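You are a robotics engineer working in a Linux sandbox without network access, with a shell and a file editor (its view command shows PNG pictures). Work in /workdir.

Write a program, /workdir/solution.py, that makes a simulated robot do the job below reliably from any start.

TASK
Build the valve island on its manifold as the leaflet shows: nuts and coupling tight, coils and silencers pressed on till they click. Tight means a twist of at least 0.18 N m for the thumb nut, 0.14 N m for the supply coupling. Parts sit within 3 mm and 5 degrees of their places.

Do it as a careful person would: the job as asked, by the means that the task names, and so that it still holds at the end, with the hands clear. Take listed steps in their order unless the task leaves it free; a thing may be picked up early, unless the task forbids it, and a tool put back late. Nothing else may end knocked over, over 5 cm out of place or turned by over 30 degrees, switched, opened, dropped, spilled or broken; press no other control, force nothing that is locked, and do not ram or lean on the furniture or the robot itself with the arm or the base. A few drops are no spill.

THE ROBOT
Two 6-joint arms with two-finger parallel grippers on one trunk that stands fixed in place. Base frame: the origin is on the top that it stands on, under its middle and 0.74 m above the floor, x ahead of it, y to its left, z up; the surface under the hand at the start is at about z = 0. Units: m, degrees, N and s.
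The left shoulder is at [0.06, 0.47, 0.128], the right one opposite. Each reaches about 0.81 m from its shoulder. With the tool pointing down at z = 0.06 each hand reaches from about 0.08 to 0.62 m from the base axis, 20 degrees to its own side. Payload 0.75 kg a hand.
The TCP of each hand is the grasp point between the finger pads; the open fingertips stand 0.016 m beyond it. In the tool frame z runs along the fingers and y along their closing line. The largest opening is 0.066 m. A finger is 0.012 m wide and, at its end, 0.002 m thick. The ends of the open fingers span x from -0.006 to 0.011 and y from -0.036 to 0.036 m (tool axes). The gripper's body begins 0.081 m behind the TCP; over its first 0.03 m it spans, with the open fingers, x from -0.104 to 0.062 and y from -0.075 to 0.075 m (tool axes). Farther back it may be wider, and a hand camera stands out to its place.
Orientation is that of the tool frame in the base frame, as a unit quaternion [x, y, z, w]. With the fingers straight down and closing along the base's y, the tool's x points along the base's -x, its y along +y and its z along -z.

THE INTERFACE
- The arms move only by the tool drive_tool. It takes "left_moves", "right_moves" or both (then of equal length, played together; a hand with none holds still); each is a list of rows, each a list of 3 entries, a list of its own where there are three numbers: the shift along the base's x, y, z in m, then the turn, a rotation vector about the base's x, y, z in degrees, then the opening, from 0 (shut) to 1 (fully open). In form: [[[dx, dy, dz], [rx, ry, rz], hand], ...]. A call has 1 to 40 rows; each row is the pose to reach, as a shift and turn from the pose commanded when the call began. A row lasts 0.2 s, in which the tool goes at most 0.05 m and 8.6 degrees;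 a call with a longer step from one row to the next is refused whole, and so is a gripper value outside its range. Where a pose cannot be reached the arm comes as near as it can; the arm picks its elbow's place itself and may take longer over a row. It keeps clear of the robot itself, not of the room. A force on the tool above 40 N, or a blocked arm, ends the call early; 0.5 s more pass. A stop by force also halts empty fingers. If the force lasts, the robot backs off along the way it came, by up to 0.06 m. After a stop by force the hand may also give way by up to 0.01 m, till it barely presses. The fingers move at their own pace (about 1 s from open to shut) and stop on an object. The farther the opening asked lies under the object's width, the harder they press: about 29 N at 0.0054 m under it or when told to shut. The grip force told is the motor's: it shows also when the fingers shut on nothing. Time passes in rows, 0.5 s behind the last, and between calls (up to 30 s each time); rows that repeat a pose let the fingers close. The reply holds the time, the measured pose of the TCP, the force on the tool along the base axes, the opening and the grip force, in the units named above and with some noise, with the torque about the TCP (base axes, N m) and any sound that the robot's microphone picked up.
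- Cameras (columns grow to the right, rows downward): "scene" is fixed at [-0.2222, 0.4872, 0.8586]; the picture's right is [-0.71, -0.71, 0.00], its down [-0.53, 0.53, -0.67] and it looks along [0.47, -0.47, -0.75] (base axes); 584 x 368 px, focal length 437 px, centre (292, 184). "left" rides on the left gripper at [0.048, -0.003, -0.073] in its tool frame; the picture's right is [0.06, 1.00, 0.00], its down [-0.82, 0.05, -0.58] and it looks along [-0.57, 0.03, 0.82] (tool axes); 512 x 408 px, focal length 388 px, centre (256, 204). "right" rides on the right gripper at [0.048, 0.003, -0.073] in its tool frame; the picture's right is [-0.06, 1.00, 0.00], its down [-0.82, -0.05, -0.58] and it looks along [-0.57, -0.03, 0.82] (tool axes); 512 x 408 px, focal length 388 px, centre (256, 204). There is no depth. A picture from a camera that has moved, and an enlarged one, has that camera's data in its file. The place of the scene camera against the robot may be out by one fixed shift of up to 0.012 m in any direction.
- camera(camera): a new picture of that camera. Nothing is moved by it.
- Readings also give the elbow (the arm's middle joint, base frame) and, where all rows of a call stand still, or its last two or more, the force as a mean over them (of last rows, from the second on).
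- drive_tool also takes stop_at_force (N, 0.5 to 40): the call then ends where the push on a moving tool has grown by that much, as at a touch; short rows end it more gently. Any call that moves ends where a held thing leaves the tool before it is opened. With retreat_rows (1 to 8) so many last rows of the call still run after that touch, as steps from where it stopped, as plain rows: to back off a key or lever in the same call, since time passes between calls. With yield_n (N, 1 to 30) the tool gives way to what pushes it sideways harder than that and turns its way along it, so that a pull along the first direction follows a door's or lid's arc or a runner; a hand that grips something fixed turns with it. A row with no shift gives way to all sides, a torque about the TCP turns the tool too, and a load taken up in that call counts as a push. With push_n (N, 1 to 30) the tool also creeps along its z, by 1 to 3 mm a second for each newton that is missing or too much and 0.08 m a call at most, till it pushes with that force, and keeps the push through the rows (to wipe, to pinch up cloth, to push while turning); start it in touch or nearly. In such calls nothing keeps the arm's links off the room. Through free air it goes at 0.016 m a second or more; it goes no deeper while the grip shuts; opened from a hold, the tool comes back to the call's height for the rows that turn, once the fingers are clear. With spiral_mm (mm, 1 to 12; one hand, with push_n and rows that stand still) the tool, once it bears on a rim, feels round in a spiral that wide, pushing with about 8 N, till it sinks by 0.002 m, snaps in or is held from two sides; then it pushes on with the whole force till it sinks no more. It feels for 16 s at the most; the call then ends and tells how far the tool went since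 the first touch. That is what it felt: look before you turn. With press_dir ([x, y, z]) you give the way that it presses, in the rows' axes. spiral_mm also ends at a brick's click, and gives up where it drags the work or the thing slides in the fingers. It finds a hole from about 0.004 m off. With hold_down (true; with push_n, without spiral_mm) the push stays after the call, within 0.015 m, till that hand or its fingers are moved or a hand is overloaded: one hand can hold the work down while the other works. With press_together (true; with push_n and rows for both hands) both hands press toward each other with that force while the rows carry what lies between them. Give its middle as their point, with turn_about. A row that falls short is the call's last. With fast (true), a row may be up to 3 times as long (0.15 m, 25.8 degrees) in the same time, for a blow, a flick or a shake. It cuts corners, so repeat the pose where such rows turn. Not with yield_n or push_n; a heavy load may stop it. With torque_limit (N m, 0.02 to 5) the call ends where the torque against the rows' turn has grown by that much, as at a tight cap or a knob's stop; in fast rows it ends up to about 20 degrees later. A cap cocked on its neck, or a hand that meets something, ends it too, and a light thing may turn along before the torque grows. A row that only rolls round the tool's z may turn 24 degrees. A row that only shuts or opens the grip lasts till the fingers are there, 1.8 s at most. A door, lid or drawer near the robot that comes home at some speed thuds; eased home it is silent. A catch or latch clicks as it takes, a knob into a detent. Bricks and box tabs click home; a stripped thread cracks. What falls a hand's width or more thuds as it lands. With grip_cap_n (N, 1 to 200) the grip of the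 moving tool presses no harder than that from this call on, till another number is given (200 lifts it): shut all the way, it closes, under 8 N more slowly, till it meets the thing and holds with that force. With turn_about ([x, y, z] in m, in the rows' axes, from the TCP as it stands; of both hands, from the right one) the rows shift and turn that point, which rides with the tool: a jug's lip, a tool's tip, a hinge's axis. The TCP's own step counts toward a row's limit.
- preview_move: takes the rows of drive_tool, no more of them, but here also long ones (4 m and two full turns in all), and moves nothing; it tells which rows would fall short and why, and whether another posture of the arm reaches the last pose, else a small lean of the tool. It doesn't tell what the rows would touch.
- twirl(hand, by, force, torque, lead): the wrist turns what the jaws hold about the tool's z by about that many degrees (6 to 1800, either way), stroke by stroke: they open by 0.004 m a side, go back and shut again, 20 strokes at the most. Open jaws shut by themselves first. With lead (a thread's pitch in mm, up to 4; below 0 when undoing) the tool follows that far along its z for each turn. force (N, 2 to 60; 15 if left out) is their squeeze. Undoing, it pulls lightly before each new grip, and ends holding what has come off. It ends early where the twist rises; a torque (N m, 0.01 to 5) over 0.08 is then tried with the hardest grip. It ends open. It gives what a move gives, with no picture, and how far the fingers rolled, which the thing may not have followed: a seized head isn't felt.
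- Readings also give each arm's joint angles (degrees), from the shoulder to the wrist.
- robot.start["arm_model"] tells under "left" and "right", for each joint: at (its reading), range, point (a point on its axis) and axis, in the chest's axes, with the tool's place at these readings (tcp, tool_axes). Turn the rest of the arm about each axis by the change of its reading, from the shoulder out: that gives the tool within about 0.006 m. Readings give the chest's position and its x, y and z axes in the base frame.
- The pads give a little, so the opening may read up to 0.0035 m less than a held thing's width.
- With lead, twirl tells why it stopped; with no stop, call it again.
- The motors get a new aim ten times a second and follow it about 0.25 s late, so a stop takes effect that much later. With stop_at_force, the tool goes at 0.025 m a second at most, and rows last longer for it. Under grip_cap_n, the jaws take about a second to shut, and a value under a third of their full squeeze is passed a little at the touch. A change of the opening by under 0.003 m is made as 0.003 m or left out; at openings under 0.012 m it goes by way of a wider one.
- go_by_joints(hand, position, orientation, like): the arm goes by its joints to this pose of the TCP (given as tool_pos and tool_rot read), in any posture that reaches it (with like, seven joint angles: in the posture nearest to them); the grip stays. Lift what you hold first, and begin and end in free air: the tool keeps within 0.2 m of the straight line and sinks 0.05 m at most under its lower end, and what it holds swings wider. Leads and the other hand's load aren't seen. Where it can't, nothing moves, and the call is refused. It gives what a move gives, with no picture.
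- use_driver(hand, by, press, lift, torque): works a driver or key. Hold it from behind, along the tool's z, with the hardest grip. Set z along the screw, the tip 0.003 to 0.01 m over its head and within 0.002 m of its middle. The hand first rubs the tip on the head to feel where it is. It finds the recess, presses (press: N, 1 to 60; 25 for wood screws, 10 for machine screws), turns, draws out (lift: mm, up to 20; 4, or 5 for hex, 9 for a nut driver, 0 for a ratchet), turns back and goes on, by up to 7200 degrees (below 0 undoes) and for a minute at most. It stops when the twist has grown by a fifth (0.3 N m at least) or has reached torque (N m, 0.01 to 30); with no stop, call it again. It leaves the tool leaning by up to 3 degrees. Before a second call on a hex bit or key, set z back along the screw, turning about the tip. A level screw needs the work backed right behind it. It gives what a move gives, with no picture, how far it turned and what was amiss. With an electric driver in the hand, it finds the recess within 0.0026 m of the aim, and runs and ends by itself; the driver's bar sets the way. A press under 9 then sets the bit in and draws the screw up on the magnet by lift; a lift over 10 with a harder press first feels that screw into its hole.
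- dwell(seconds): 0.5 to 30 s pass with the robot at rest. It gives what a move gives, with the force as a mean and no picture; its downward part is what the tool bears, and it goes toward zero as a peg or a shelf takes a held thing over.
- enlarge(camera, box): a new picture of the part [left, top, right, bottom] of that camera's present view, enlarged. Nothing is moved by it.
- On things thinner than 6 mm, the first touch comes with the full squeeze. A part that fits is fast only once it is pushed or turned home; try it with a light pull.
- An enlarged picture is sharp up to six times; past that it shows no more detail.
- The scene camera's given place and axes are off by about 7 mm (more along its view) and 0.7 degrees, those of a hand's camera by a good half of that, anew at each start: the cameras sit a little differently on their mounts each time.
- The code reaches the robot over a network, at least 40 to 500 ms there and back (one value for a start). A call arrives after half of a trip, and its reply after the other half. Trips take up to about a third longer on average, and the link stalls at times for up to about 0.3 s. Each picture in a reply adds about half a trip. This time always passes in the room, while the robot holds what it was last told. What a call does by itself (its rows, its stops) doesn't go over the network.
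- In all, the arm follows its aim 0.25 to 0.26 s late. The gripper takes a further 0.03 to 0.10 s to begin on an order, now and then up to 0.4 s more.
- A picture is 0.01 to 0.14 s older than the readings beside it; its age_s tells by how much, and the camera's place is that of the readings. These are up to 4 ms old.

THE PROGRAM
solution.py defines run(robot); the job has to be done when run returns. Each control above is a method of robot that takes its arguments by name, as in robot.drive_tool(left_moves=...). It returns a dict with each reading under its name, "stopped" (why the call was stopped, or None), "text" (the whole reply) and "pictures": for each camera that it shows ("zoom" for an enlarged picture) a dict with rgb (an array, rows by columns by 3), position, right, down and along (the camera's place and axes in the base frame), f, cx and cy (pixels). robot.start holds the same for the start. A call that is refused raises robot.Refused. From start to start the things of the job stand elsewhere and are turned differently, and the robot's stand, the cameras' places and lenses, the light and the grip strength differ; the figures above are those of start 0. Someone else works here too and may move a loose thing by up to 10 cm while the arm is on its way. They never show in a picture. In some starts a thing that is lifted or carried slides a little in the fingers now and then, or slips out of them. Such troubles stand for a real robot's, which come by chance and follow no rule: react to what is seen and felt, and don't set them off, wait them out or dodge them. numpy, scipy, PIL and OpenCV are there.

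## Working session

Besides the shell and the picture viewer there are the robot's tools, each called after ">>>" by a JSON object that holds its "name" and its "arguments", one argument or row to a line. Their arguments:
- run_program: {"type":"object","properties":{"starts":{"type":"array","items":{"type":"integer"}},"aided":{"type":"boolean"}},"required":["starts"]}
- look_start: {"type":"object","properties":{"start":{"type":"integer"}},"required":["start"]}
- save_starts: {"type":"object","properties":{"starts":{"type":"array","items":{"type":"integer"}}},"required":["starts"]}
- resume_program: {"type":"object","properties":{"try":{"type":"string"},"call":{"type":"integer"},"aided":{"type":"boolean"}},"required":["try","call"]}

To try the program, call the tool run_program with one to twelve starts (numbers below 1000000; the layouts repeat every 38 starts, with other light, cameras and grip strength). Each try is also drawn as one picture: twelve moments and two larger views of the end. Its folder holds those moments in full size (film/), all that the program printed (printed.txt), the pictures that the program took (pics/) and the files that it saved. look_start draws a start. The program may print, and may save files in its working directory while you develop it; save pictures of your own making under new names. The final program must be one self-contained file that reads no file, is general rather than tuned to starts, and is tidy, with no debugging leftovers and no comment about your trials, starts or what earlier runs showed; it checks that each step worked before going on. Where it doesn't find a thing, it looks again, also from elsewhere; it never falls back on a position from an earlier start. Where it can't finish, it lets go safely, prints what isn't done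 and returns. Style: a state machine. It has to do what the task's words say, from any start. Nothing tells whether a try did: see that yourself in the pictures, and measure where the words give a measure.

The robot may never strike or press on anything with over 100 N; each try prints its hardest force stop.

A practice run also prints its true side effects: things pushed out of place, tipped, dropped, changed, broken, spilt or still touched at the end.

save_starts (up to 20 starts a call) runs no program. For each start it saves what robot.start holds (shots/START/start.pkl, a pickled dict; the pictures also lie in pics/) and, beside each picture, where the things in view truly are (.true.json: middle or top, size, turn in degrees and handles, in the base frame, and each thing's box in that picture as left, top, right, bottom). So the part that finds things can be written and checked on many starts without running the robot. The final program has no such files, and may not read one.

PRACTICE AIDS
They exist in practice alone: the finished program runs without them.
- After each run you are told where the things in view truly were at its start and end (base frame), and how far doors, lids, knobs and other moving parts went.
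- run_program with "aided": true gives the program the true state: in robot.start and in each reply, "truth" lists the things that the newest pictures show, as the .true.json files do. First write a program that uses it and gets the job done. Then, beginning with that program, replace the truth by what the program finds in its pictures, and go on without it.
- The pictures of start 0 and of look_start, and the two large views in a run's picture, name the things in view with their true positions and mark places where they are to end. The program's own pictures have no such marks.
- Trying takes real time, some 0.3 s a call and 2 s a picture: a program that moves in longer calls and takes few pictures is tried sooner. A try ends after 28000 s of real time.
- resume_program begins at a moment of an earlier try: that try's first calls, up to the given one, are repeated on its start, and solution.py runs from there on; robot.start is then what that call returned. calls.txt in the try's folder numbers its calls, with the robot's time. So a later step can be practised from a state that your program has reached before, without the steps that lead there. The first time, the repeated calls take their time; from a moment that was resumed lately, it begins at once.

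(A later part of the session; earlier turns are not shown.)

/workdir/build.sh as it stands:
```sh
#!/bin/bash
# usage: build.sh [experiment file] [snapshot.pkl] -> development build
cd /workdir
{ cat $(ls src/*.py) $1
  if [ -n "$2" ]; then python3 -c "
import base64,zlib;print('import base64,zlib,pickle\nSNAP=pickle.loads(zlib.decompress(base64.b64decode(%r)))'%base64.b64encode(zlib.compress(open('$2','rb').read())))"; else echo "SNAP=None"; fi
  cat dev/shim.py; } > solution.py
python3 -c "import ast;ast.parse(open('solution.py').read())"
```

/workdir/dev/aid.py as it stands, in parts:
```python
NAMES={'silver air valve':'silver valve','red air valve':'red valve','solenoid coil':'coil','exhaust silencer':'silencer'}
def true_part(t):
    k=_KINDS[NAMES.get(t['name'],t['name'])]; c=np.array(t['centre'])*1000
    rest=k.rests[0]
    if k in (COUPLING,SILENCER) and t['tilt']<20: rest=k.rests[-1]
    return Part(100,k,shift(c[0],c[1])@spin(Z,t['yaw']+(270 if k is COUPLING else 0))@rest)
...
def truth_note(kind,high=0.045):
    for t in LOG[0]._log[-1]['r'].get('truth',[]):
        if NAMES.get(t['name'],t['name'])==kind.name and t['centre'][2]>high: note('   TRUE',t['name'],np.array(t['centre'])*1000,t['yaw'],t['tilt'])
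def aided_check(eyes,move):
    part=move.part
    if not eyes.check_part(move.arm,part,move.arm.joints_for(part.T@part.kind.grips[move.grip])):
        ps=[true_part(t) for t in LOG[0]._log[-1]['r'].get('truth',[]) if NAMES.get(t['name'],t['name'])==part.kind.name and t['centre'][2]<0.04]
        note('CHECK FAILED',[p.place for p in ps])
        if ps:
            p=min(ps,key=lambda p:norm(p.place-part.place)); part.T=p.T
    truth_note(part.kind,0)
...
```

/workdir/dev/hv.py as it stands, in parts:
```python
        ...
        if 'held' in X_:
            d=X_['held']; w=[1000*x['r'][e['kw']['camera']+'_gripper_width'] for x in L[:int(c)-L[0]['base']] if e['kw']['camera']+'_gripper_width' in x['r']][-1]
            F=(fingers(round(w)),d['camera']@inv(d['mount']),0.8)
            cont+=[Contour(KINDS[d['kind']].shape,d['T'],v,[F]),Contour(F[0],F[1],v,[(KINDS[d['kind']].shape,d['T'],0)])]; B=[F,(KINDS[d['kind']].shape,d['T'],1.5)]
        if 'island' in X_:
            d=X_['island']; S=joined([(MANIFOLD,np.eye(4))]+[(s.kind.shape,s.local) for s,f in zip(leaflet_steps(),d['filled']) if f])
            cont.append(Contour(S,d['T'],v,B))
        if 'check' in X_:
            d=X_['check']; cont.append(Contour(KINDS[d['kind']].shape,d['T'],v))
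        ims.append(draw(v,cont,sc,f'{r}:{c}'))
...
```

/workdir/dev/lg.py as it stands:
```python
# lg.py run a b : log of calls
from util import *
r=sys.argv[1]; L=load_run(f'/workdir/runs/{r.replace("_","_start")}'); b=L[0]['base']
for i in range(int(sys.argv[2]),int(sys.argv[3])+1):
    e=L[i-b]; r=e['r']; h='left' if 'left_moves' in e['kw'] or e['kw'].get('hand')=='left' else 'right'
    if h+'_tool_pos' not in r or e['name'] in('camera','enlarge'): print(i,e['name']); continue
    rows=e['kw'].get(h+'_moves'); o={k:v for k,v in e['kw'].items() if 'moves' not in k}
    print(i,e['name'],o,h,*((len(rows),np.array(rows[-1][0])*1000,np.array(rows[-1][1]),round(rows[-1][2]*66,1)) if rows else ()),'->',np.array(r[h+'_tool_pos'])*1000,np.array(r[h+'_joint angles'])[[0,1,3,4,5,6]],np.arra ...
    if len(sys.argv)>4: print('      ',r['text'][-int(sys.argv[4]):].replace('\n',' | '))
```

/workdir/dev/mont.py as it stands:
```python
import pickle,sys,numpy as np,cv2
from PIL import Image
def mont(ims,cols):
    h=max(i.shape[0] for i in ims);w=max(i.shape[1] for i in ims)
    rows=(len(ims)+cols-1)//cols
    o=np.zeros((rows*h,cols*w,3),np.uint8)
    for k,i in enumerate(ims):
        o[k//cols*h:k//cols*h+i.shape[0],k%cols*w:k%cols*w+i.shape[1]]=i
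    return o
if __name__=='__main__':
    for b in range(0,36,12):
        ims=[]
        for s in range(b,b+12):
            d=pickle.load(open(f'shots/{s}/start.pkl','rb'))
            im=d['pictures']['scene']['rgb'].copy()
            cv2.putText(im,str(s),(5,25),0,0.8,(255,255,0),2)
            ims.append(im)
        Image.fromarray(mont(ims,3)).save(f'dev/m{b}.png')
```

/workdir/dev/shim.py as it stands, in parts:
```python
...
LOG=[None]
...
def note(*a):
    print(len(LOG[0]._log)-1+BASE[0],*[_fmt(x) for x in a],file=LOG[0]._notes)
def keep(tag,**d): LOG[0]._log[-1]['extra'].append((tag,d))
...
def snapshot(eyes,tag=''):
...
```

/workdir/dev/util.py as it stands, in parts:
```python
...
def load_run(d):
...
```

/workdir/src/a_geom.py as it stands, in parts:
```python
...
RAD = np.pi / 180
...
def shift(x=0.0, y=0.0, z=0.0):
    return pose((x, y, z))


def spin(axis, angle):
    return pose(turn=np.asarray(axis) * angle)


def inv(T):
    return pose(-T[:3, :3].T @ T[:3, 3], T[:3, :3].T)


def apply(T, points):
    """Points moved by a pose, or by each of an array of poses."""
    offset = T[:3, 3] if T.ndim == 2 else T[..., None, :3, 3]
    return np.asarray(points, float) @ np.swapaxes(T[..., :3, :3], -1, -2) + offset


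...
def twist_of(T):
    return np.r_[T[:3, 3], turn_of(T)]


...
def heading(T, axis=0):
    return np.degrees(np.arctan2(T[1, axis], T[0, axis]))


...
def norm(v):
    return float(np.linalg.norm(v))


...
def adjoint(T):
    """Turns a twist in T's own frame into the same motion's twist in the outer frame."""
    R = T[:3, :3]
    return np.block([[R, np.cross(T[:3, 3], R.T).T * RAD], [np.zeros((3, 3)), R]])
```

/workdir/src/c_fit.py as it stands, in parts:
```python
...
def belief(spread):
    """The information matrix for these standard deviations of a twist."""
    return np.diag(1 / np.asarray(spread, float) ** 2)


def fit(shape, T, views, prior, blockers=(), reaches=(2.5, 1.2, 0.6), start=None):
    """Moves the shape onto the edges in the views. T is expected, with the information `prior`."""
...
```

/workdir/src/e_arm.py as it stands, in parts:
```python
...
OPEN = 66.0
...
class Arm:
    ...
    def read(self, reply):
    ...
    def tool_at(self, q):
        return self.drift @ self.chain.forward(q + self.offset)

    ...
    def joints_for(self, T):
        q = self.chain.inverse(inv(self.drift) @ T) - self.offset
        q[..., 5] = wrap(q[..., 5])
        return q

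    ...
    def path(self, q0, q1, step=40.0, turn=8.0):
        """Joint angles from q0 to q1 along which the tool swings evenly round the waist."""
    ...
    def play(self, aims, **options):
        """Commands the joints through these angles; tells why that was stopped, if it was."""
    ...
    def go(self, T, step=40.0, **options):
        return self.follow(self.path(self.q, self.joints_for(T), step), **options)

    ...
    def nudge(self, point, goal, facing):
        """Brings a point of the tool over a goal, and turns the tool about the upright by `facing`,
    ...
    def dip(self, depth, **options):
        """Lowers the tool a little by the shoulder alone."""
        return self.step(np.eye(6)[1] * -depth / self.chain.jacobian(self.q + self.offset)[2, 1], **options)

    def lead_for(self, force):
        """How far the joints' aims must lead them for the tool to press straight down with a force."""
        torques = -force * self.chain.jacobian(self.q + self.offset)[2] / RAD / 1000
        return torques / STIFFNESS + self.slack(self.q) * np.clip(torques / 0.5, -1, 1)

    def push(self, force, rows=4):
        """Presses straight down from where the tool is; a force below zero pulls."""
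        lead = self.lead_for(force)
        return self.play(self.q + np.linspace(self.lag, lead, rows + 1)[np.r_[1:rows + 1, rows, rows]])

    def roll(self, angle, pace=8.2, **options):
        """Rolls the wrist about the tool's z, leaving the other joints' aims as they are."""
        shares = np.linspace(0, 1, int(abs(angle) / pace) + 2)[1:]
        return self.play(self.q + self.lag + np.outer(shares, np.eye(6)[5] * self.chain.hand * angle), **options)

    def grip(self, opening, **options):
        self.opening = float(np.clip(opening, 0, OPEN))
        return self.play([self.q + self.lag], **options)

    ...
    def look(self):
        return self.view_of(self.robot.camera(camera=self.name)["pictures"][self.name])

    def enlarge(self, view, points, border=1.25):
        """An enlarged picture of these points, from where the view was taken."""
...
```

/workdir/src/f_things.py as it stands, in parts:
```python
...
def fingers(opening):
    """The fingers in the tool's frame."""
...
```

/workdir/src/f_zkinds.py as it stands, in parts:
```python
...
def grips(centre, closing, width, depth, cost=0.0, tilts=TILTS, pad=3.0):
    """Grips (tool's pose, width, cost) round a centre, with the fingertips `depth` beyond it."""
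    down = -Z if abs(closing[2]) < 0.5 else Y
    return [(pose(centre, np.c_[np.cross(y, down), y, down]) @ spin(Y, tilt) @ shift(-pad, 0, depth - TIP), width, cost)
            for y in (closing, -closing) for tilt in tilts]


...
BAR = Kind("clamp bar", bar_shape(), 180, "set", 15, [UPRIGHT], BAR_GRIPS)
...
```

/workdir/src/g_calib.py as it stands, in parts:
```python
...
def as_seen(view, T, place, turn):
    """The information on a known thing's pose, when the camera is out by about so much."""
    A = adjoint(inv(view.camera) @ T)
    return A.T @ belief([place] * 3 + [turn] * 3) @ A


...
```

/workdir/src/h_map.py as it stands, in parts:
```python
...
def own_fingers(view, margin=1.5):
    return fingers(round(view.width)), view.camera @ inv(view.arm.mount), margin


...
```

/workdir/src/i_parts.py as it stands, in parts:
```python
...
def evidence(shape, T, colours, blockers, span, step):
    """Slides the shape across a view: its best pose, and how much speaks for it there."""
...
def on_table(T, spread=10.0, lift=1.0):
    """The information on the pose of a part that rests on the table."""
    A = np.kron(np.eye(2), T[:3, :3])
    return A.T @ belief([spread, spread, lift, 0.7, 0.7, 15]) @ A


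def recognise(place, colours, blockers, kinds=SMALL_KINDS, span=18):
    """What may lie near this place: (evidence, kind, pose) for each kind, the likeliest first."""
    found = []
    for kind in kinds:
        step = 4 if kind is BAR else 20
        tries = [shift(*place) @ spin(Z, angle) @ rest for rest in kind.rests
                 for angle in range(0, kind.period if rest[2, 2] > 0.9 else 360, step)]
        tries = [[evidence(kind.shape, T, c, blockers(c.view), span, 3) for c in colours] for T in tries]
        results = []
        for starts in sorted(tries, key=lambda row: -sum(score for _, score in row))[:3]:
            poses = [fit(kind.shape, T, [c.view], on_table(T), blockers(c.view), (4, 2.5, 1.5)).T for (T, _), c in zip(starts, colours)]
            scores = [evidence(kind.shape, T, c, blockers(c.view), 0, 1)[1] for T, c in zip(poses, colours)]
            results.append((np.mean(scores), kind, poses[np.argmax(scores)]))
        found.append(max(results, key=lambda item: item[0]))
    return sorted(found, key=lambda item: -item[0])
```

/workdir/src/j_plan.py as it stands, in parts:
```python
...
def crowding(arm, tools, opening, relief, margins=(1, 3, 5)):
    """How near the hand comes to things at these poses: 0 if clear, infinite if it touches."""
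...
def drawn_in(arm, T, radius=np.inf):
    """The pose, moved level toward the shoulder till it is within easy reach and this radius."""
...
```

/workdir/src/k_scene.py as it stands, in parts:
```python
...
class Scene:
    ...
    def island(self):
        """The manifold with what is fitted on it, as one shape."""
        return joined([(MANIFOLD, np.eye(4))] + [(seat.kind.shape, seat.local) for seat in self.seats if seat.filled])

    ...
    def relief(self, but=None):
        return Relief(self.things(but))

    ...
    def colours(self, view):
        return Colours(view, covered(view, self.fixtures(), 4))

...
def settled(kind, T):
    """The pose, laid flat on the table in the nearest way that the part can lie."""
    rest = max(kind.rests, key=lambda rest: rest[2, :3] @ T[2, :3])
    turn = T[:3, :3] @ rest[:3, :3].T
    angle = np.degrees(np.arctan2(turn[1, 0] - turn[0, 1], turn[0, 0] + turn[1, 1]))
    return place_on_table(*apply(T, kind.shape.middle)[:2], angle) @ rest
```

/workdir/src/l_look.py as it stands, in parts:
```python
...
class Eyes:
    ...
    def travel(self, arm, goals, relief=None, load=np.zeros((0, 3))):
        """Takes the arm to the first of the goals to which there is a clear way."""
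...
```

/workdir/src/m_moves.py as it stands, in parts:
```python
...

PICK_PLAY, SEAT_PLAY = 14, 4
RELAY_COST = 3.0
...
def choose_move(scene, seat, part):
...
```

```bash
cd /workdir; python3 - <<'E'
s=open('/workdir/src/e_arm.py').read()
old=s[s.index('    def push('):s.index('    def roll(')]
new='''    def push(self, force, posture=None, rows=4):
        """Presses straight down, from where the tool is or from a posture near it; below 0 it pulls."""
        aim = (self.q if posture is None else posture) + self.lead_for(force)
        return self.play(np.linspace(self.q + self.lag, aim, rows + 1)[np.r_[1:rows + 1, rows]])

'''
open('/workdir/src/e_arm.py','w').write(s.replace(old,new))
s=open('/workdir/src/i_parts.py').read()
s=s.replace("for angle in range(0, kind.period if rest[2, 2] > 0.9 else 360, step)]","for angle in range(0, kind.period if abs(rest[2, 2]) > 0.9 else 360, step)]")
open('/workdir/src/i_parts.py','w').write(s)
E
cat > src/n_hand.py <<'E'


# ---------------------------------------------------------------------------------------------
# Handling a part: picking it up, setting it down, and sliding it onto its seat.
# ---------------------------------------------------------------------------------------------

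class Handling:
    """One move of one part. `held` is the part's pose in the tool's frame."""

    def __init__(self, eyes, move):
        self.eyes, self.scene, self.arm, self.part, self.goal = eyes, eyes.scene, move.arm, move.part, move.goal
        self.kind = move.part.kind
        self.held = self.taken = inv(self.kind.grips[move.grip])
        self.width = self.kind.widths[move.grip]

    @property
    def part_pose(self):
        return self.arm.tool @ self.held

    def tool_for(self, T):
        return T @ inv(self.held)

    def error(self):
        return twist_of(inv(self.goal) @ self.part_pose)

    def lift(self, height, step=20):
        T = shift(z=height) @ self.arm.tool
        return self.arm.go(drawn_in(self.arm, T) if height > 25 else T, step)

    def approach(self):
        """Hovers over the part and looks at it once more; tells whether it still lies there."""
        arm, part, shape = self.arm, self.part, self.kind.shape
        grasp = self.tool_for(part.T)
        arm.opening = min(self.width + PICK_PLAY, OPEN)
        rise = apply(part.T, shape.corners)[:, 2].max() + 12 - apply(grasp, fingers(round(arm.opening)).corners)[:, 2].min()
        self.eyes.travel(arm, [drawn_in(arm, shift(z=rise) @ grasp)])
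        view = arm.look()
        blockers = self.scene.blockers(view)
        start, score = evidence(shape, part.T, self.scene.colours(view), blockers, 8, 1)
        rough = fit(shape, part.T, [view], on_table(part.T, 5, 1.5), blockers, (2.5, 1.2), start)
        close = arm.enlarge(view, apply(rough.T, shape.corners))
        found = fit(shape, rough.T, [close], on_table(rough.T, 5, 2), blockers, (1.5, 0.7, 0.4))
        flat = settled(self.kind, found.T)
        lift = (apply(found.T, shape.middle) - apply(flat, shape.middle))[2]
        note('hover', self.kind.name, score, rough.quality, found.quality, lift, twist_of(inv(part.T) @ flat))
        keep('hover', kind=self.kind.name, T=found.T, before=part.T, camera=close.camera, mount=arm.mount, width=arm.width)
        if score < 15 or rough.quality < 0.35:
            return False
        arm.drift = shift(z=-lift) @ arm.drift
        part.T = flat
        return True

    def pick(self):
        arm, part = self.arm, self.part
        grasp = self.tool_for(part.T)
        for _ in range(3):
            stop = arm.go(grasp, 10)
            note('at grasp', twist_of(inv(grasp) @ arm.tool), stop)
            if np.abs(twist_of(inv(grasp) @ arm.tool)[:3]).max() < 1.6:
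                break
        seen = inv(arm.tool) @ part.T
        arm.grip(0)
        note('gripped', arm.width, self.width, arm.reply[arm.name + '_gripper_force'], twist_of(inv(grasp) @ arm.tool))
        self.scene.loose.remove(part)
        self.held = self.taken = shift(*(seen - self.held)[:3, 3] * [1, 0, 1]) @ self.held
        stop = self.lift(20)
        note('lifted', arm.width, stop)

    def carry(self, height):
        load = apply(self.held, self.kind.shape.probes)
        self.eyes.travel(self.arm, [drawn_in(self.arm, self.tool_for(shift(z=height) @ self.goal))], load=load)

    def measure_held(self, view, reaches):
        """The part is most likely where it was taken; a clearly better fit shows that it has slid."""
        tool, shape = self.arm.tool, self.kind.shape
        A = adjoint(shift(z=-8) @ self.taken)
        blockers = [own_fingers(view, 0.8)]
        firm = fit(shape, tool @ self.taken, [view], A.T @ belief([1, 0.4, 1, 0.5, 0.5, 0.5]) @ A, blockers, reaches, tool @ self.held)
        slid = fit(shape, tool @ self.taken, [view], A.T @ belief([4, 0.5, 4, 1, 5, 1]) @ A, blockers, (5, 3) + reaches, tool @ self.held)
        found = slid if slid.amount > 1.15 * firm.amount else firm
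        keep('held', kind=self.kind.name, T=found.T, before=tool @ self.taken, camera=view.camera, mount=self.arm.mount, width=self.arm.width)
        note('held', firm.quality, slid.quality, found.amount, twist_of(inv(self.taken) @ inv(tool) @ firm.T), twist_of(inv(self.taken) @ inv(tool) @ slid.T))
        self.held = inv(tool) @ found.T
        if found is slid:
            self.taken = self.held

    def measure_island(self, view, reaches=(4, 2.5, 1.2, 0.6)):
        arm, manifold = self.arm, self.scene.manifold
        blockers = [own_fingers(view), (self.kind.shape, self.part_pose, 1.5)]
        found = fit(self.scene.island(), manifold, [view], as_seen(view, manifold, 2, 0.7), blockers, reaches)
        keep('island', T=found.T, camera=view.camera, filled=[s.filled for s in self.scene.seats])
        change = manifold @ inv(found.T)
        note('island', found.quality, found.amount, twist_of(inv(self.goal) @ change @ self.goal))
        arm.drift = change @ arm.drift
        view.camera = change @ view.camera

    def look_over(self, closely):
        view = self.arm.look()
        self.measure_held(view, (2.5, 1.2, 0.6))
        self.measure_island(view)
        if closely:
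            points = apply(self.part_pose, self.kind.shape.corners)
            self.measure_held(self.arm.enlarge(view, points, 1.1), (1.2, 0.6, 0.35))
            keep('island', T=self.scene.manifold)
        note('error', self.error())

    def align(self, seat):
        arm, height = self.arm, seat.entry + 5
        arm.go(self.tool_for(shift(z=height) @ self.goal), 8)
        self.look_over(True)
        if norm(self.error()[:2]) > 3:
            arm.go(self.tool_for(shift(z=height) @ self.goal), 8)
        if abs(self.error()[2] - height) > 2:
            arm.dip(self.error()[2] - height)
        note('error', self.error())
        for _ in range(12):
            error = self.error()
            turn = 0 if self.kind.round else error[5]
            if np.hypot(norm(error[:2]), turn * RAD * self.kind.shape.radius) < 0.8:
                break
            arm.nudge(self.held[:3, 3], self.goal[:3, 3], -turn)
            note('nudged', self.error())

    def engage(self, seat):
        stop = self.arm.dip(self.error()[2] - seat.entry + 6, free=False, hold=2)
        note('dipped', self.error(), self.arm.force, stop)

    def sink(self, to):
        arm = self.arm
        stop = arm.go(shift(z=to - self.error()[2]) @ arm.tool, 4, free=False, hold=2)
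        note('sunk', to, self.error(), arm.force, stop, arm.reply.get('heard'))

    def push(self, force, posture=None):
        stop = self.arm.push(force, posture)
        note('pushed', force, self.error(), self.arm.force, stop, self.arm.reply.get('heard'))

    def plan_strokes(self):
        """Turns the goal so that the wrist begins its longest free stroke there."""
        arm = self.arm
        rolls = np.arange(-166, 167, 4)
        q = np.tile(arm.joints_for(self.tool_for(self.goal)), (len(rolls), 1))
        q[:, 5] = arm.chain.hand * rolls
        tools = arm.tool_at(q)
        free = np.isfinite(crowding(arm, tools, self.width + TURN_PLAY, self.scene.relief()))
        edges = np.flatnonzero(np.diff(np.r_[0, free, 0])).reshape(-1, 2)
        first, last = rolls[max(edges, key=np.ptp) - [0, 1]]
        self.stroke = min((last - first) // 60 * 60, 300)
        begin = np.argmin(np.abs(rolls - (first + last - self.stroke) / 2))
        self.goal = self.goal @ spin(Z, heading(inv(self.goal) @ tools[begin] @ self.held))
        note('strokes', first, last, self.stroke)

    def release(self):
        arm = self.arm
        arm.grip(self.width + SEAT_PLAY)
        note('released', arm.width, self.error())
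        self.lift(25, 8)
        self.lift(30)

    def set_down(self):
        arm = self.arm
        self.carry(30)
        self.measure_held(arm.look(), (2.5, 1.2, 0.6))
        arm.go(self.tool_for(shift(z=6) @ self.goal), 10)
        self.sink(-5)
        self.part.T = settled(self.kind, self.part_pose)
        self.release()
        self.scene.loose.append(self.part)
E
sed -i 's/^PICK_PLAY, SEAT_PLAY = 14, 4/PICK_PLAY, SEAT_PLAY, TURN_PLAY = 14, 4, 7/' src/m_moves.py
cat > dev/e14.py <<'E'

def screw(h,seat):
    arm=h.arm; aim=arm.tool
    h.push(4)
    for k in range(40):
        q0=arm.q[5]
        stop=arm.roll(h.stroke,torque_limit=0.12)
        turned=(arm.q[5]-q0)*arm.chain.hand
        note('stroke',turned,h.error()[:5],arm.twist,arm.force,arm.width,stop,arm.reply.get('heard')); truth_note(seat.kind)
        if stop and 'torque' in stop or stop and 'twist' in stop: break
        if arm.width<15: return
        posture=arm.joints_for(shift(z=arm.tool[2,3]-aim[2,3])@aim); posture[5]=arm.q[5]
        arm.push(2,posture,1)
        arm.grip(h.width+TURN_PLAY); arm.roll(-turned); arm.grip(0)
        if k==0: note('regrip',h.error()[:5],arm.width)
    for lead in (1,1.5,2,2.5,2.5,2.5,3,3):
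        arm.play([np.r_[(arm.q+arm.lag)[:5],arm.q[5]+arm.chain.hand*lead]]*3)
        note('tighten',lead,arm.q[5],arm.lag[5],arm.twist,arm.reply.get('heard'),arm.reply['stopped'])
    h.push(2)

def run(robot):
    scene,eyes=begin(robot)
    for seat in scene.seats:
        for attempt in range(5):
            if seat.filled: break
            move=min((choose_move(scene,seat,p) for p in scene.loose if p.kind is seat.kind),key=lambda m:m.cost)
            if not np.isfinite(move.cost): note('NO MOVE',seat.name); break
            aided_check(eyes,move)
            move=choose_move(scene,seat,move.part)
            note('MOVE',seat.name,move.arm.name,move.grip,move.cost,move.relay,move.goal[:3,3])
            if not np.isfinite(move.cost): break
            h=Handling(eyes,move); arm=move.arm
            if not h.approach():
                note('NOT THERE'); truth_note(seat.kind,0)
                ps=[true_part(t) for t in LOG[0]._log[-1]['r'].get('truth',[]) if NAMES.get(t['name'],t['name'])==seat.kind.name and t['centre'][2]<0.04]
                if ps: move.part.T=min(ps,key=lambda p:norm(p.place-move.part.place)).T
                continue
            h.pick()
            if arm.width<10: note('EMPTY'); return
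            if move.relay: h.set_down(); truth_note(seat.kind,0); snapshot(eyes,'relayed'); continue
            if seat.kind.fixing=='screw': h.plan_strokes()
            h.carry(seat.entry+22); h.look_over(False)
            for k in range(4):
                h.align(seat); snapshot(eyes,'aligned'); h.engage(seat)
                if seat.kind.fixing=='screw': break
                h.sink(max(seat.entry-12,-3))
                if seat.kind is BAR: h.look_over(False)
                if h.error()[2]<seat.entry-5.5 and (seat.kind is not BAR or abs(h.error()[4])<2.5): break
                note('MISSED'); truth_note(seat.kind); h.sink(seat.entry+8); arm.lag[:]=0
            if seat.kind.fixing=='screw': screw(h,seat)
            else:
                if seat.entry>10: h.sink(-3)
                if seat.kind.fixing=='snap':
                    for f in (6,12,18,24,30):
                        h.push(f)
                        if 'heard' in arm.reply: break
                h.push(3)
            h.release()
            seat.filled=True
            arm.grip(OPEN); arm.look(); truth_note(seat.kind)
            snapshot(eyes,'placed')
E
./build.sh "dev/aid.py dev/e14.py" runs/020_start0/snap_154.pkl
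```

```text
(no output)
```

>>> {"name": "resume_program", "arguments": {
  "try": "020_start0",
  "call": 154,
  "aided": true
}}

```text
start 0: the program ran to its end; ended at 916 s after 237 calls; force stops 1, the hardest at 53 N; side effects: vi silencer0 is still touched; picture: runs/021_start0/film.png
truly, at the start (base frame, m): silver air valve middle [0.202, 0.279, 0.03], turned 173.0 degrees; red air valve middle [0.282, 0.197, 0.03], turned 130.0 degrees; silver air valve middle [0.132, -0.086, 0.03], turned -121.0 degrees; blanking block middle [0.432, 0.22, 0.015], turned -137.0 degrees; clamp bar middle [0.301, 0.395, 0.005], turned -156.0 degrees; thumb nut middle [0.458, 0.155, 0.008], turned -27.0 degrees; thumb nut middle [0.423, 0.052, 0.008], turned -139.0 degrees; solenoid coil middle [0.404, -0.064, 0.014], turned -114.0 degrees; solenoid coil middle [0.443, -0.256, 0.014], turned -73.0 degrees; solenoid coil middle [0.387, -0.316, 0.014], turned -163.0 degrees; exhaust silencer middle [0.431, -0.395, 0.009], turned -20.0 degrees; exhaust silencer middle [0.235, -0.524, 0.009], turned -95.0 degrees; supply coupling middle [0.185, -0.179, 0.012], turned -45.0 degrees; leaflet middle [0.593, -0.107, 0.133], turned -86.0 degrees
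truly, at the end (base frame, m): silver air valve middle [0.295, -0.127, 0.074], turned -91.0 degrees; red air valve middle [0.295, -0.051, 0.074], turned -90.0 degrees; silver air valve middle [0.295, -0.013, 0.074], turned -91.0 degrees; blanking block middle [0.295, -0.089, 0.059], turned -90.0 degrees; clamp bar middle [0.278, -0.07, 0.071], turned -90.0 degrees; thumb nut middle [0.277, 0.028, 0.089], turned -111.0 degrees; thumb nut middle [0.277, -0.168, 0.087], turned -179.0 degrees; solenoid coil middle [0.313, -0.127, 0.092], turned -91.0 degrees; solenoid coil middle [0.313, -0.051, 0.092], turned -90.0 degrees; solenoid coil middle [0.312, -0.013, 0.092], turned -91.0 degrees; exhaust silencer middle [0.432, -0.395, 0.03], turned -85.0 degrees; exhaust silencer middle [0.235, -0.524, 0.009], turned -95.0 degrees; supply coupling middle [0.185, -0.179, 0.012], turned -45.0 degrees; leaflet middle [0.593, -0.107, 0.133], turned -86.0 degrees
Traceback (most recent call last):
  File "solution.py", line 1942, in run
    try: _run(r)
         ~~~~^^^
  File "solution.py", line 1866, in run
    if move.relay: h.set_down(); truth_note(seat.kind,0); snapshot(eyes,'relayed'); continue
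                   ~~~~~~~~~~^^
  File "solution.py", line 1783, in set_down
    self.carry(30)
    ~~~~~~~~~~^^^^
  File "solution.py", line 1693, in carry
    self.eyes.travel(self.arm, [drawn_in(self.arm, self.tool_for(shift(z=height) @ self.goal))], load=load)
    ~~~~~~~~~~~~~~~~^^^^^^^^^^^^^^^^^^^^^^^^^^^^^^^^^^^^^^^^^^^^^^^^^^^^^^^^^^^^^^^^^^^^^^^^^^^^^^^^^^^^^^^
  File "solution.py", line 1435, in travel
    raise Trouble(f"no clear way for the {arm.name} arm")
<run_path>.Trouble: no clear way for the right arm
```

```bash
cd /workdir; grep -v -E "SNAP|at grasp|lifted" runs/021_start0/notes.txt | cut -c1-200 | awk '/coil on station 2/{exit}1' | sed 's/\.\([0-9]\)[0-9]\([] ]\)/.\1\2/g'
```

```text
157 check clamp bar ((clamp bar 293)) 0.8 -3.7 [-0.0 3.3 0.0 -0.0 -0.0 -179.9]
157    TRUE clamp bar [301.0 395.0 5.0] -156.0 0
157 MOVE clamp bar left 1 5.6 True [130.0 130.0 0.0]
161 hover clamp bar 154.7 0.8 0.8 4.1 [1.9 3.3 0.0 0.0 0.0 0.0]
163 gripped 15.1 16 28.8 [0.1 -0.3 0.7 0.1 -0.2 -0.4]
166 held 0.9 0.9 128.3 [-0.3 0.0 -1.6 0.0 0.6 -0.0] [-0.1 0.0 -2.1 -0.0 1.0 -0.0]
168 sunk -5 [-2.2 -0.1 -0.5 0.1 0.4 -0.0] [-0.1 2.0 3.0] None None
169 released 20.2 [-3.0 -0.2 -0.6 0.1 0.7 0.1]
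171    TRUE clamp bar [122.0 130.0 5.0] -60.0 0
174 check clamp bar ((clamp bar 202)) 0.6 -1.2 [3.6 -1.9 0.0 0.0 0.0 -0.0]
174    TRUE clamp bar [122.0 130.0 5.0] -60.0 0
174 MOVE clamp bar right 2 2.6 False [285.6 -68.2 66.0]
177 hover clamp bar 206.2 0.8 0.8 0.9 [-2.0 -1.1 0.0 0.0 0.0 -0.1]
179 gripped 15.1 16 28.7 [0.5 0.3 0.1 -0.0 -0.0 -0.0]
182 held 0.8 0.8 104.1 [0.8 0.1 0.5 -0.0 -0.8 0.1] [0.1 0.0 0.7 -0.0 -1.3 0.1]
182 island 0.7 111.2 [0.9 0.3 0.3 -0.1 -0.2 -0.1]
182 error [2.1 2.2 46.6 -0.5 -1.3 0.4]
184 held 0.8 0.8 110.0 [0.4 -0.0 -0.1 -0.0 -0.6 -0.0] [-0.0 -0.0 0.0 -0.0 -1.0 -0.0]
184 island 0.7 122.7 [-0.3 0.3 -0.6 -0.2 -0.0 0.4]
185 held 0.8 0.8 109.9 [0.3 -0.0 -0.0 -0.0 -0.6 -0.0] [-0.2 -0.0 0.1 -0.0 -1.2 -0.0]
185 error [-1.7 -0.4 22.2 -0.1 0.1 0.2]
186 error [-0.9 -0.3 23.2 0.0 0.1 0.2]
187 nudged [-0.1 0.2 23.7 0.3 -0.0 -0.0]
188 dipped [-0.2 -0.4 19.7 0.4 0.3 -0.0] [-2.4 -3.0 -0.9] None
189 sunk 8.0 [0.3 -1.2 19.7 -0.3 -0.5 -0.2] [-1.9 -5.6 6.9] None None
190 held 0.8 0.8 115.1 [0.4 -0.0 -0.1 -0.0 -0.8 -0.0] [-0.3 -0.0 0.2 -0.0 -1.6 -0.0]
190 island 0.7 123.6 [-0.3 -0.0 -0.2 -0.0 -0.0 -0.0]
190 error [-0.0 -1.3 19.5 -0.4 -0.8 -0.2]
190 MISSED
190    TRUE clamp bar [279.0 -69.0 91.0] -90.0 0
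191 sunk 28.0 [0.8 -2.6 29.7 -0.5 -0.9 -0.4] [1.8 2.6 -0.4] None None
193 held 0.8 0.8 109.1 [0.4 -0.0 -0.2 -0.0 -0.7 0.0] [-0.4 -0.0 0.4 -0.0 -1.7 -0.0]
193 island 0.7 127.2 [0.3 -0.0 0.2 0.1 0.1 -0.1]
194 held 0.8 0.8 107.5 [0.4 -0.0 -0.2 -0.0 -0.8 0.0] [-0.4 -0.0 0.3 -0.0 -1.7 -0.0]
194 error [0.7 0.0 26.3 -0.3 -0.0 0.2]
194 error [0.7 0.0 26.3 -0.3 -0.0 0.2]
195 nudged [0.1 -0.1 26.0 -0.1 0.2 -0.1]
196 dipped [-0.6 1.0 14.2 0.8 1.3 0.0] [0.7 2.2 1.0] None
197 sunk 8.0 [-1.4 1.1 9.3 0.7 1.1 -0.0] [-0.3 -3.6 -2.0] None None
198 held 0.8 0.8 109.3 [0.7 0.0 -0.7 -0.0 -0.7 0.0] [0.1 0.0 -0.3 0.0 -1.4 -0.0]
198 island 0.7 145.5 [-0.1 -0.1 0.1 -0.0 0.0 0.0]
198 error [-1.7 1.0 9.1 0.5 1.3 -0.0]
199 sunk -3 [-0.6 0.4 2.5 0.4 0.6 -0.2] [-0.8 -3.6 0.6] None None
200 pushed 3 [-0.8 0.4 2.4 0.4 0.6 -0.2] [2.6 3.6 13.7] None None
201 released 20.2 [-3.0 2.0 -0.8 0.7 1.0 -0.0]
205    TRUE clamp bar [277.0 -70.0 76.0] -90.0 3
208 check thumb nut ((thumb nut 61) (silencer 34) (coil 3)) 0.7 1.5 [4.4 6.7 0.0 0.0 0.0 37.6]
208    TRUE thumb nut [458.0 155.0 8.0] -27.0 0
208    TRUE thumb nut [423.0 52.0 8.0] -139.0 0
208 MOVE thumb nut 1 left 0 0.0 False [285.6 29.7 76.0]
211 hover thumb nut 61.3 0.8 0.7 3.5 [0.0 0.7 0.0 0.0 0.0 -18.4]
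213 gripped 24.1 25.4 29.0 [-0.3 -1.0 -1.4 0.3 0.0 0.3]
214 strokes -166 166 300
216 held 0.8 0.8 46.3 [-0.1 -0.9 -2.1 -0.1 -0.0 -0.0] [-0.0 -1.4 -2.9 -0.9 -0.1 -0.2]
216 island 0.7 122.0 [-0.4 -0.4 4.6 0.2 0.2 -0.0]
216 error [-0.8 -1.9 33.9 0.2 0.0 0.0]
218 held 0.7 0.7 43.4 [-0.1 -0.8 -2.2 0.1 -0.0 -0.0] [-0.0 -1.4 -3.1 -0.4 -0.3 -0.3]
218 island 0.6 123.8 [0.1 0.5 0.2 -0.0 -0.2 0.0]
219 held 0.4 0.5 65.4 [-0.0 -0.6 -2.2 0.5 -0.5 -0.3] [0.0 -0.5 -2.3 0.8 -0.6 -0.2]
219 error [0.2 -1.3 15.7 0.5 -0.6 0.0]
219 error [0.2 -1.3 15.7 0.5 -0.6 0.0]
220 nudged [0.0 -0.2 16.2 0.6 -0.6 0.0]
221 dipped [-0.6 -0.8 9.6 -0.1 -0.9 -0.1] [-1.2 4.2 1.6] None
222 pushed 4 [-0.6 -0.8 9.6 -0.1 -0.9 -0.1] [-1.0 2.7 8.1] None None
223 stroke 299.7 [0.3 -0.6 8.0 -0.3 -0.0] -0.0 [0.7 0.1 8.5] 24.1 None None
223    TRUE thumb nut [277.0 28.0 90.0] -136.0 0
227 regrip [-0.6 -2.2 1.7 -1.0 -1.4] 24.50
228 stroke 299.5 [1.3 -1.0 0.4 -1.1 -0.1] -0.0 [-0.5 2.0 3.8] 24.5 None None
228    TRUE thumb nut [277.0 28.0 89.0] -76.0 0
233 stroke 25.5 [-1.3 -1.8 -7.6 -0.9 -1.8] 0.0 [-0.7 -0.2 1.8] 24.5 stopped in row 4 (left hand): the torque grew by the amount asked; the commanded pose is now the measured one None
233    TRUE thumb nut [277.0 28.0 89.0] -99.0 0
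234 tighten 1 123.8 -0.6 -0.0 None None
235 tighten 1.5 123.0 -0.7 -0.1 None None
236 tighten 2 121.7 -0.6 -0.0 None None
237 tighten 2.5 119.9 -0.7 -0.0 None None
238 tighten 2.5 118.4 -0.9 -0.0 None None
239 tighten 2.5 116.7 -0.8 -0.0 None None
240 tighten 3 114.4 -0.7 -0.0 None None
241 tighten 3 112.2 -0.7 -0.0 None None
242 pushed 2 [-1.5 -1.5 -7.6 -0.7 -2.2 -37.9] [1.8 -2.2 1.8] None None
243 released 29.6 [-1.2 -1.8 -7.4 -0.7 -2.2 -37.7]
247    TRUE thumb nut [277.0 28.0 89.0] -111.0 0
249 check thumb nut ((thumb nut 62) (silencer 37) (supply coupling 3)) 0.7 1.2 [-8.5 2.2 0.0 0.0 0.0 147.2]
249    TRUE thumb nut [277.0 28.0 89.0] -111.0 0
249    TRUE thumb nut [423.0 52.0 8.0] -139.0 0
249 MOVE thumb nut 2 left 0 3.6 True [120.0 -40.0 0.0]
252 hover thumb nut 60.5 0.8 0.7 3.3 [0.2 0.8 0.0 0.0 0.0 -28.1]
255 gripped 24.8 25.4 28.5 [-0.1 0.6 -2.0 -0.0 0.0 -0.1]
258 held 0.7 0.8 48.3 [-0.0 -0.9 -3.0 -0.0 0.0 0.1] [-0.0 -1.2 -3.5 -0.1 0.1 0.3]
260 sunk -5 [1.2 -1.1 -1.7 -0.2 0.1 0.0] [0.6 1.6 -1.7] None None
261 released 28.9 [1.5 -1.3 -1.6 -0.3 0.1 0.1]
263    TRUE thumb nut [277.0 28.0 89.0] -111.0 0
263    TRUE thumb nut [112.0 -40.0 8.0] -89.0 0
266 check thumb nut ((supply coupling 26) (silencer -2) (thumb nut -5)) 0.3 -1.6 [-1.2 5.2 0.0 0.0 0.0 -20.6]
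266 CHECK FAILED ([112.0 -40.0])
266    TRUE thumb nut [277.0 28.0 89.0] -111.0 0
266    TRUE thumb nut [112.0 -40.0 8.0] -89.0 0
266 MOVE thumb nut 2 right 1 1.0 False [285.7 -166.2 76.0]
269 hover thumb nut 55.8 0.8 0.7 4.1 [-2.7 7.3 0.0 0.0 0.0 8.9]
271 gripped 24.3 25.4 29.2 [0.2 -0.9 0.4 0.0 -0.0 0.0]
272 strokes -166 166 300
274 held 0.7 0.8 48.4 [-0.0 1.4 -2.7 0.1 -0.0 0.0] [-0.0 1.9 -3.4 0.6 -0.2 0.3]
274 island 0.4 83.8 [-0.2 -0.9 2.6 0.1 0.5 0.5]
274 error [0.1 1.6 34.9 0.1 0.7 0.2]
276 held 0.7 0.7 46.0 [-0.1 1.2 -2.7 -0.2 0.0 0.0] [-0.1 1.8 -3.5 0.0 0.1 0.2]
276 island 0.5 88.1 [-0.0 0.4 -0.6 0.2 0.2 0.3]
277 held 0.6 0.5 79.9 [-0.1 0.6 -1.5 0.0 -0.0 0.1] [-0.0 1.1 -2.1 0.5 -0.2 1.7]
277 error [-1.6 0.2 13.6 0.2 0.3 0.6]
277 error [-1.6 0.2 13.6 0.2 0.3 0.6]
278 nudged [0.6 -1.1 14.0 0.1 -0.2 0.5]
279 nudged [0.3 -0.5 14.2 0.2 -0.0 0.4]
280 dipped [0.5 -0.0 9.6 1.0 0.1 0.4] [-1.3 -2.1 5.6] None
281 pushed 4 [0.4 -0.0 9.6 1.0 0.1 0.4] [0.7 2.6 15.7] None None
282 stroke 299.6 [-0.0 -0.7 7.6 1.0 -0.2] 0.0 [2.8 3.2 7.2] 24.7 None None
282    TRUE thumb nut [277.0 28.0 89.0] -111.0 0
282    TRUE thumb nut [277.0 -168.0 90.0] 152.0 0
286 regrip [0.4 4.6 1.6 2.2 0.4] 24.50
287 stroke 299.4 [-3.5 1.3 1.2 2.4 -0.0] -0.0 [-1.6 -2.8 2.5] 24.5 None None
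287    TRUE thumb nut [277.0 28.0 89.0] -111.0 0
287    TRUE thumb nut [277.0 -168.0 89.0] -140.0 0
292 stroke 299.3 [-3.2 1.2 -5.3 2.4 -0.1] -0.0 [-1.0 -3.3 4.0] 24.3 None None
292    TRUE thumb nut [277.0 28.0 89.0] -111.0 0
292    TRUE thumb nut [277.0 -168.0 88.0] -80.0 0
297 stroke 145.0 [-12.1 -20.4 -5.3 -0.4 1.4] -0.0 [-1.9 -2.7 0.9] 0.0 None None
297    TRUE thumb nut [277.0 28.0 89.0] -111.0 0
297    TRUE thumb nut [277.0 -168.0 88.0] -101.0 0
298 released 26.9 [-25.2 -28.6 -4.7 -1.0 2.6 33.1]
302    TRUE thumb nut [277.0 28.0 89.0] -111.0 0
302    TRUE thumb nut [277.0 -168.0 87.0] -179.0 0
304 check coil ((coil 110) (blanking block 47) (red valve 20)) 0.8 -0.0 [-8.4 2.3 0.0 0.0 0.0 -0.3]
304    TRUE solenoid coil [404.0 -64.0 14.0] -114.0 0
304    TRUE solenoid coil [443.0 -256.0 14.0] -73.0 0
304    TRUE solenoid coil [387.0 -316.0 14.0] -163.0 0
304 MOVE coil on station 1 right 2 1.0 False [314.6 -11.2 78.0]
307 hover coil 100.6 0.6 0.6 1.2 [0.4 -1.6 0.0 0.0 0.0 -0.0]
309 gripped 23.0 24 29.2 [-0.0 -0.3 1.2 -0.0 -0.0 0.0]
312 held 0.4 0.4 76.0 [-0.0 -1.3 -0.8 -0.2 -0.0 -0.0] [-0.3 -1.1 -0.9 0.3 0.4 -0.2]
312 island 0.6 221.0 [0.4 0.1 0.5 -0.4 0.2 0.2]
312 error [4.0 -0.3 47.9 -0.6 -0.0 0.1]
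314 held 0.5 0.5 82.7 [-0.1 -1.2 -0.5 -0.4 0.0 -0.1] [-0.2 -1.9 -0.3 -2.4 0.3 -0.2]
314 island 0.6 202.6 [0.0 -0.1 -1.2 0.3 0.5 0.0]
315 held 0.5 0.5 139.3 [-0.0 -1.2 -0.2 -0.3 -0.0 0.0] [0.0 -1.4 -0.2 -0.8 -0.1 0.0]
315 error [-2.0 -0.3 29.1 0.2 0.5 0.4]
315 error [-2.0 -0.3 29.1 0.2 0.5 0.4]
316 nudged [-0.7 0.6 29.0 0.1 0.4 -0.0]
317 nudged [0.8 0.1 29.2 -0.0 0.0 -0.0]
318 nudged [-0.1 0.0 30.0 -0.0 0.2 -0.0]
319 dipped [-0.9 0.3 22.1 -0.2 -0.2 0.0] [-0.2 -0.4 -1.3] None
320 sunk 14.0 [-0.9 -0.4 13.4 -0.3 -0.1 0.3] [-1.8 -4.0 -4.0] None None
321 sunk -3 [-1.6 0.0 -0.5 -0.0 0.2 0.5] [1.2 5.2 6.6] None None
322 pushed 6 [-1.1 -0.5 -0.3 -0.6 0.7 0.3] [2.6 2.5 15.7] None None
323 pushed 12 [-0.4 -0.5 -0.6 -1.6 1.3 -0.5] [9.0 7.3 19.9] None None
324 pushed 18 [0.6 -1.1 -1.5 -3.3 2.2 -1.1] [10.3 6.8 24.9] None snap
325 pushed 3 [0.3 -1.2 -1.6 -3.4 2.3 -1.1] [2.6 5.0 11.7] None None
326 released 28.2 [1.1 -3.9 -4.8 -4.1 2.1 -1.2]
330    TRUE solenoid coil [312.0 -13.0 92.0] -91.0 0
332 check coil ((coil 84) (blanking block 21) (silencer 17)) 0.7 0.8 [0.4 9.6 0.0 0.0 0.0 1.0]
332    TRUE solenoid coil [404.0 -64.0 14.0] -114.0 0
332    TRUE solenoid coil [443.0 -256.0 14.0] -73.0 0
332    TRUE solenoid coil [312.0 -13.0 92.0] -91.0 0
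```

```bash
cd /workdir; cat > dev/nt.sh <<'E'
#!/bin/bash
# nt.sh run from-pattern to-pattern exclude-regex
f=/workdir/runs/${1/_/_start}/notes.txt
awk -v a="$2" -v b="$3" '$1>=a&&$1<=b' $f | grep -v -E "SNAP|at grasp|lifted${4:+|$4}" | cut -c1-200 | sed 's/\.\([0-9]\)[0-9]\([] ]\)/.\1\2/g; s/-0\.0\([] ]\)/0\1/g; s/\.0\([] ]\)/\1/g; s/ None//g; s/; the commanded pose is now the measured one//'
E
chmod +x dev/nt.sh; dev/nt.sh 021_0 333 999 "TRUE sol|island|nudged"; python3 - <<'E'
import sys; sys.path.insert(0,'dev')
from util import *
L=load_run('runs/021_start0'); b=L[0]['base']
for i in range(196,206):
    r=L[i-b]['r']; print(i,L[i-b]['name'],r.get('right_gripper_width'),[(t['centre'],t['yaw'],t['tilt']) for t in r['truth'] if t['name']=='clamp bar'])
E
python3 dev/hv.py 3 1 021_0:266,185,277,315,219 >/dev/null
```

```text
336 hover coil 84.3 0.7 0.7 0.6 [0.7 -2 0 0 0 -1.4]
338 gripped 23.1 24 29 [0.1 0 -0.2 0.2 0.1 0.2]
341 held 0.6 0.6 101.1 [0 0.8 -0.4 0.6 0 0.6] [0 0.8 -0.5 0.9 -0.1 0.7]
341 error [0.7 1.1 46.6 0.8 -0.8 0.9]
343 held 0.6 0.6 96.7 [-0.1 0.7 -0.6 0.7 0 0.5] [0 0.8 -0.7 1 -0.1 0.7]
344 held 0.6 0.6 157.8 [0 0.8 -0.2 0.1 0 0.5] [0 0.8 -0.3 0.2 0 0.5]
344 error [0.3 0.1 31.9 -0.9 0.3 -0.2]
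344 error [0.3 0.1 31.9 -0.9 0.3 -0.2]
345 dipped [0 1 19.4 -1.6 -0.6 -0.3] [-0.7 0.7 -1.3]
346 sunk 14 [-0.6 1 12.9 -1.5 -0.5 -0.2] [-0.6 -0.9 -0.7]
347 sunk -3 [-1.7 0.5 0.2 -1.5 -0.4 -0.4] [0.7 2.6 5.1]
348 pushed 6 [-1.2 0.7 0.5 -1.4 -0.3 -0.4] [2.4 4.3 17.3]
349 pushed 12 [-0.9 0.6 -0.6 -1.3 -0.3 -0.2] [2.7 5.1 20.2] snap
350 pushed 3 [-1 0.4 -0.6 -1.3 -0.3 -0.1] [-1.8 0 9]
351 released 28.1 [0.1 0 -4.7 -1.6 -0.7 -0.2]
358 check coil ((coil 104) (silencer 24) (blanking block 19)) 0.7 -0.9 [-5.3 6.2 0 0 0 0.4]
358 MOVE coil on station 4 right 0 0.1 False [314.7 -125.2 78]
362 hover coil 68.2 0.7 0.6 1.9 [0.5 0.1 0 0 0 -0.1]
364 gripped 23 24 29.2 [1.6 -1.4 -1.4 0.1 -0.1 0.2]
367 held 0.6 0.6 97.9 [0 0.2 -0.7 0.9 -0.1 0] [0 0.3 -0.8 1.4 -0.1 0]
367 error [0.8 1.4 43.2 -0.2 -0.7 0.4]
369 held 0.6 0.6 96.6 [0 0.1 -0.8 0.9 -0.1 0] [0 0.2 -0.9 1.4 -0.2 0]
370 held 0.6 0.6 173.5 [0 0.2 -0.5 0.4 0 -0.2] [-0.1 0.2 -0.5 0.5 0.1 -0.2]
370 error [0 0.3 35.6 0 0.5 -0.2]
371 error [-0.2 0.5 31.6 -0.4 0.2 -0.2]
372 dipped [0 0.6 21.1 -1.2 -0.8 -0.1] [-0.1 0 0]
373 sunk 14 [-0.5 0.4 13 -1.2 -0.7 -0.1] [1.8 3 -0.6]
374 sunk -3 [-1.1 0.9 0.8 -0.9 -0.4 -0.1] [-1 -1.9 4.7]
375 pushed 6 [-0.9 0.9 0.7 -0.9 -0.4 -0.1] [2 2.2 15.1]
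376 pushed 12 [-0.7 0.9 0.7 -0.9 -0.4 -0.1] [1.1 2.3 21.1]
377 pushed 18 [0 0.5 0.1 -1 -0.4 -0.1] [2.6 3.4 27.7] snap
378 pushed 3 [-0.1 0.5 -0.1 -1 -0.4 -0.1] [1.6 0.6 10.8]
379 released 28.1 [1.1 -0.3 -3.1 -1.3 -0.8 -0.1]
385 check silencer ((silencer 79) (thumb nut 13) (supply coupling 6)) 0.7 0.3 [-0.4 6.5 7.5 0.7 0 0]
385    TRUE exhaust silencer [431 -395 9] -20 94
385    TRUE exhaust silencer [235 -524 9] -95 94
385 MOVE silencer 1 right 218 7.3 True [120 20 0]
388 hover silencer 55.5 0.8 0.8 3.3 [0 -1.6 -0.3 0 0 0]
390 gripped 17.3 18 29.6 [-0.2 0.7 -0.6 0 0 0]
196 drive_tool 0.0151 [([0.276, -0.07, 0.086], -90.0, 2)]
197 drive_tool 0.0151 [([0.276, -0.071, 0.081], -90.0, 2)]
198 camera None [([0.276, -0.071, 0.081], -90.0, 2)]
199 drive_tool 0.0151 [([0.277, -0.07, 0.076], -90.0, 3)]
200 drive_tool 0.0151 [([0.277, -0.07, 0.076], -90.0, 3)]
201 drive_tool 0.0202 [([0.277, -0.07, 0.076], -90.0, 3)]
202 drive_tool 0.0202 [([0.277, -0.07, 0.076], -90.0, 3)]
203 drive_tool 0.0202 [([0.277, -0.07, 0.076], -90.0, 3)]
204 drive_tool 0.066 [([0.277, -0.07, 0.076], -90.0, 3)]
205 camera None [([0.277, -0.07, 0.076], -90.0, 3)]Traceback (most recent call last):
  File "/workdir/dev/hv.py", line 17, in <module>
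    d=X_['island']; S=joined([(MANIFOLD,np.eye(4))]+[(s.kind.shape,s.local) for s,f in zip(leaflet_steps(),d['filled']) if f])
                                                                                                           ~^^^^^^^^^^
KeyError: 'filled'
```

View /workdir/dev/a.png

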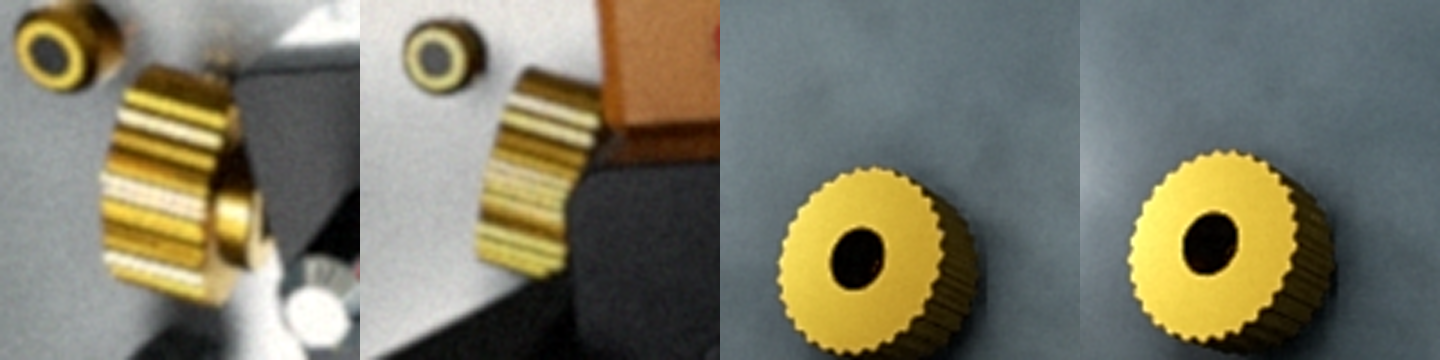

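```bash
cd /workdir; python3 - <<'E'
s=open('dev/hv.py').read()
s=s.replace("if 'island' in X_:","if 'island' in X_ and 'filled' in X_['island']:")
s=s.replace("        if 'check' in X_:\n            d=X_['check'];","        if 'check' in X_ or 'hover' in X_:\n            d=X_.get('check') or X_['hover'];")
s=s.replace("w=[1000*x['r'][e['kw']['camera']+'_gripper_width'] for x in L[:int(c)-L[0]['base']] if e['kw']['camera']+'_gripper_width' in x['r']][-1]","w=d.get('width',24)")
open('dev/hv.py','w').write(s)
E
python3 dev/hv.py 3 1 021_0:266,185,277,315,211,388; grep -n "stopped in" runs/021_start0/notes.txt | cut -c1-150; python3 dev/lg.py 021_0 296 299
```

```text
81:233 stroke 25.50 [-1.39 -1.84 -7.68 -0.90 -1.81] 0.09 [-0.70 -0.20 1.80] 24.50 stopped in row 4 (left hand): the torque grew by the amount asked; t
296 drive_tool {} right 1 [0. 0. 0.] [0. 0. 0.] 0.0 -> [ 309.6 -170.4   90.7] [ 52.4  10.1 104.2  -4.9  64.4  30. ] [6.8 7.  1.4] 0.0 
297 drive_tool {'torque_limit': 0.12} right 37 [0. 0. 0.] [-3.76  2.46 59.83] 0.0 -> [ 306.6 -176.7   92. ] [ 52.3  10.4 103.4  -4.9  67.4 175. ] [-1.9 -2.7  0.9] 0.0 
298 drive_tool {} right 1 [0. 0. 0.] [0. 0. 0.] 29.4 -> [ 318.8 -185.1   92.6] [ 50.7  10.4 103.3  -6.2  67.2 174.8] [ 8.7 -7.   4.2] 0.0269 
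299 drive_tool {} right 26 [ 14.06 -11.14  37.2 ] [-11.44   7.16 151.99] 29.4 -> [ 321.6 -185.5  124.3] [ 50.4   8.1 100.1  -6.2  72.1  20.7] [1.2 1.9 0.7] 0.0291 
```

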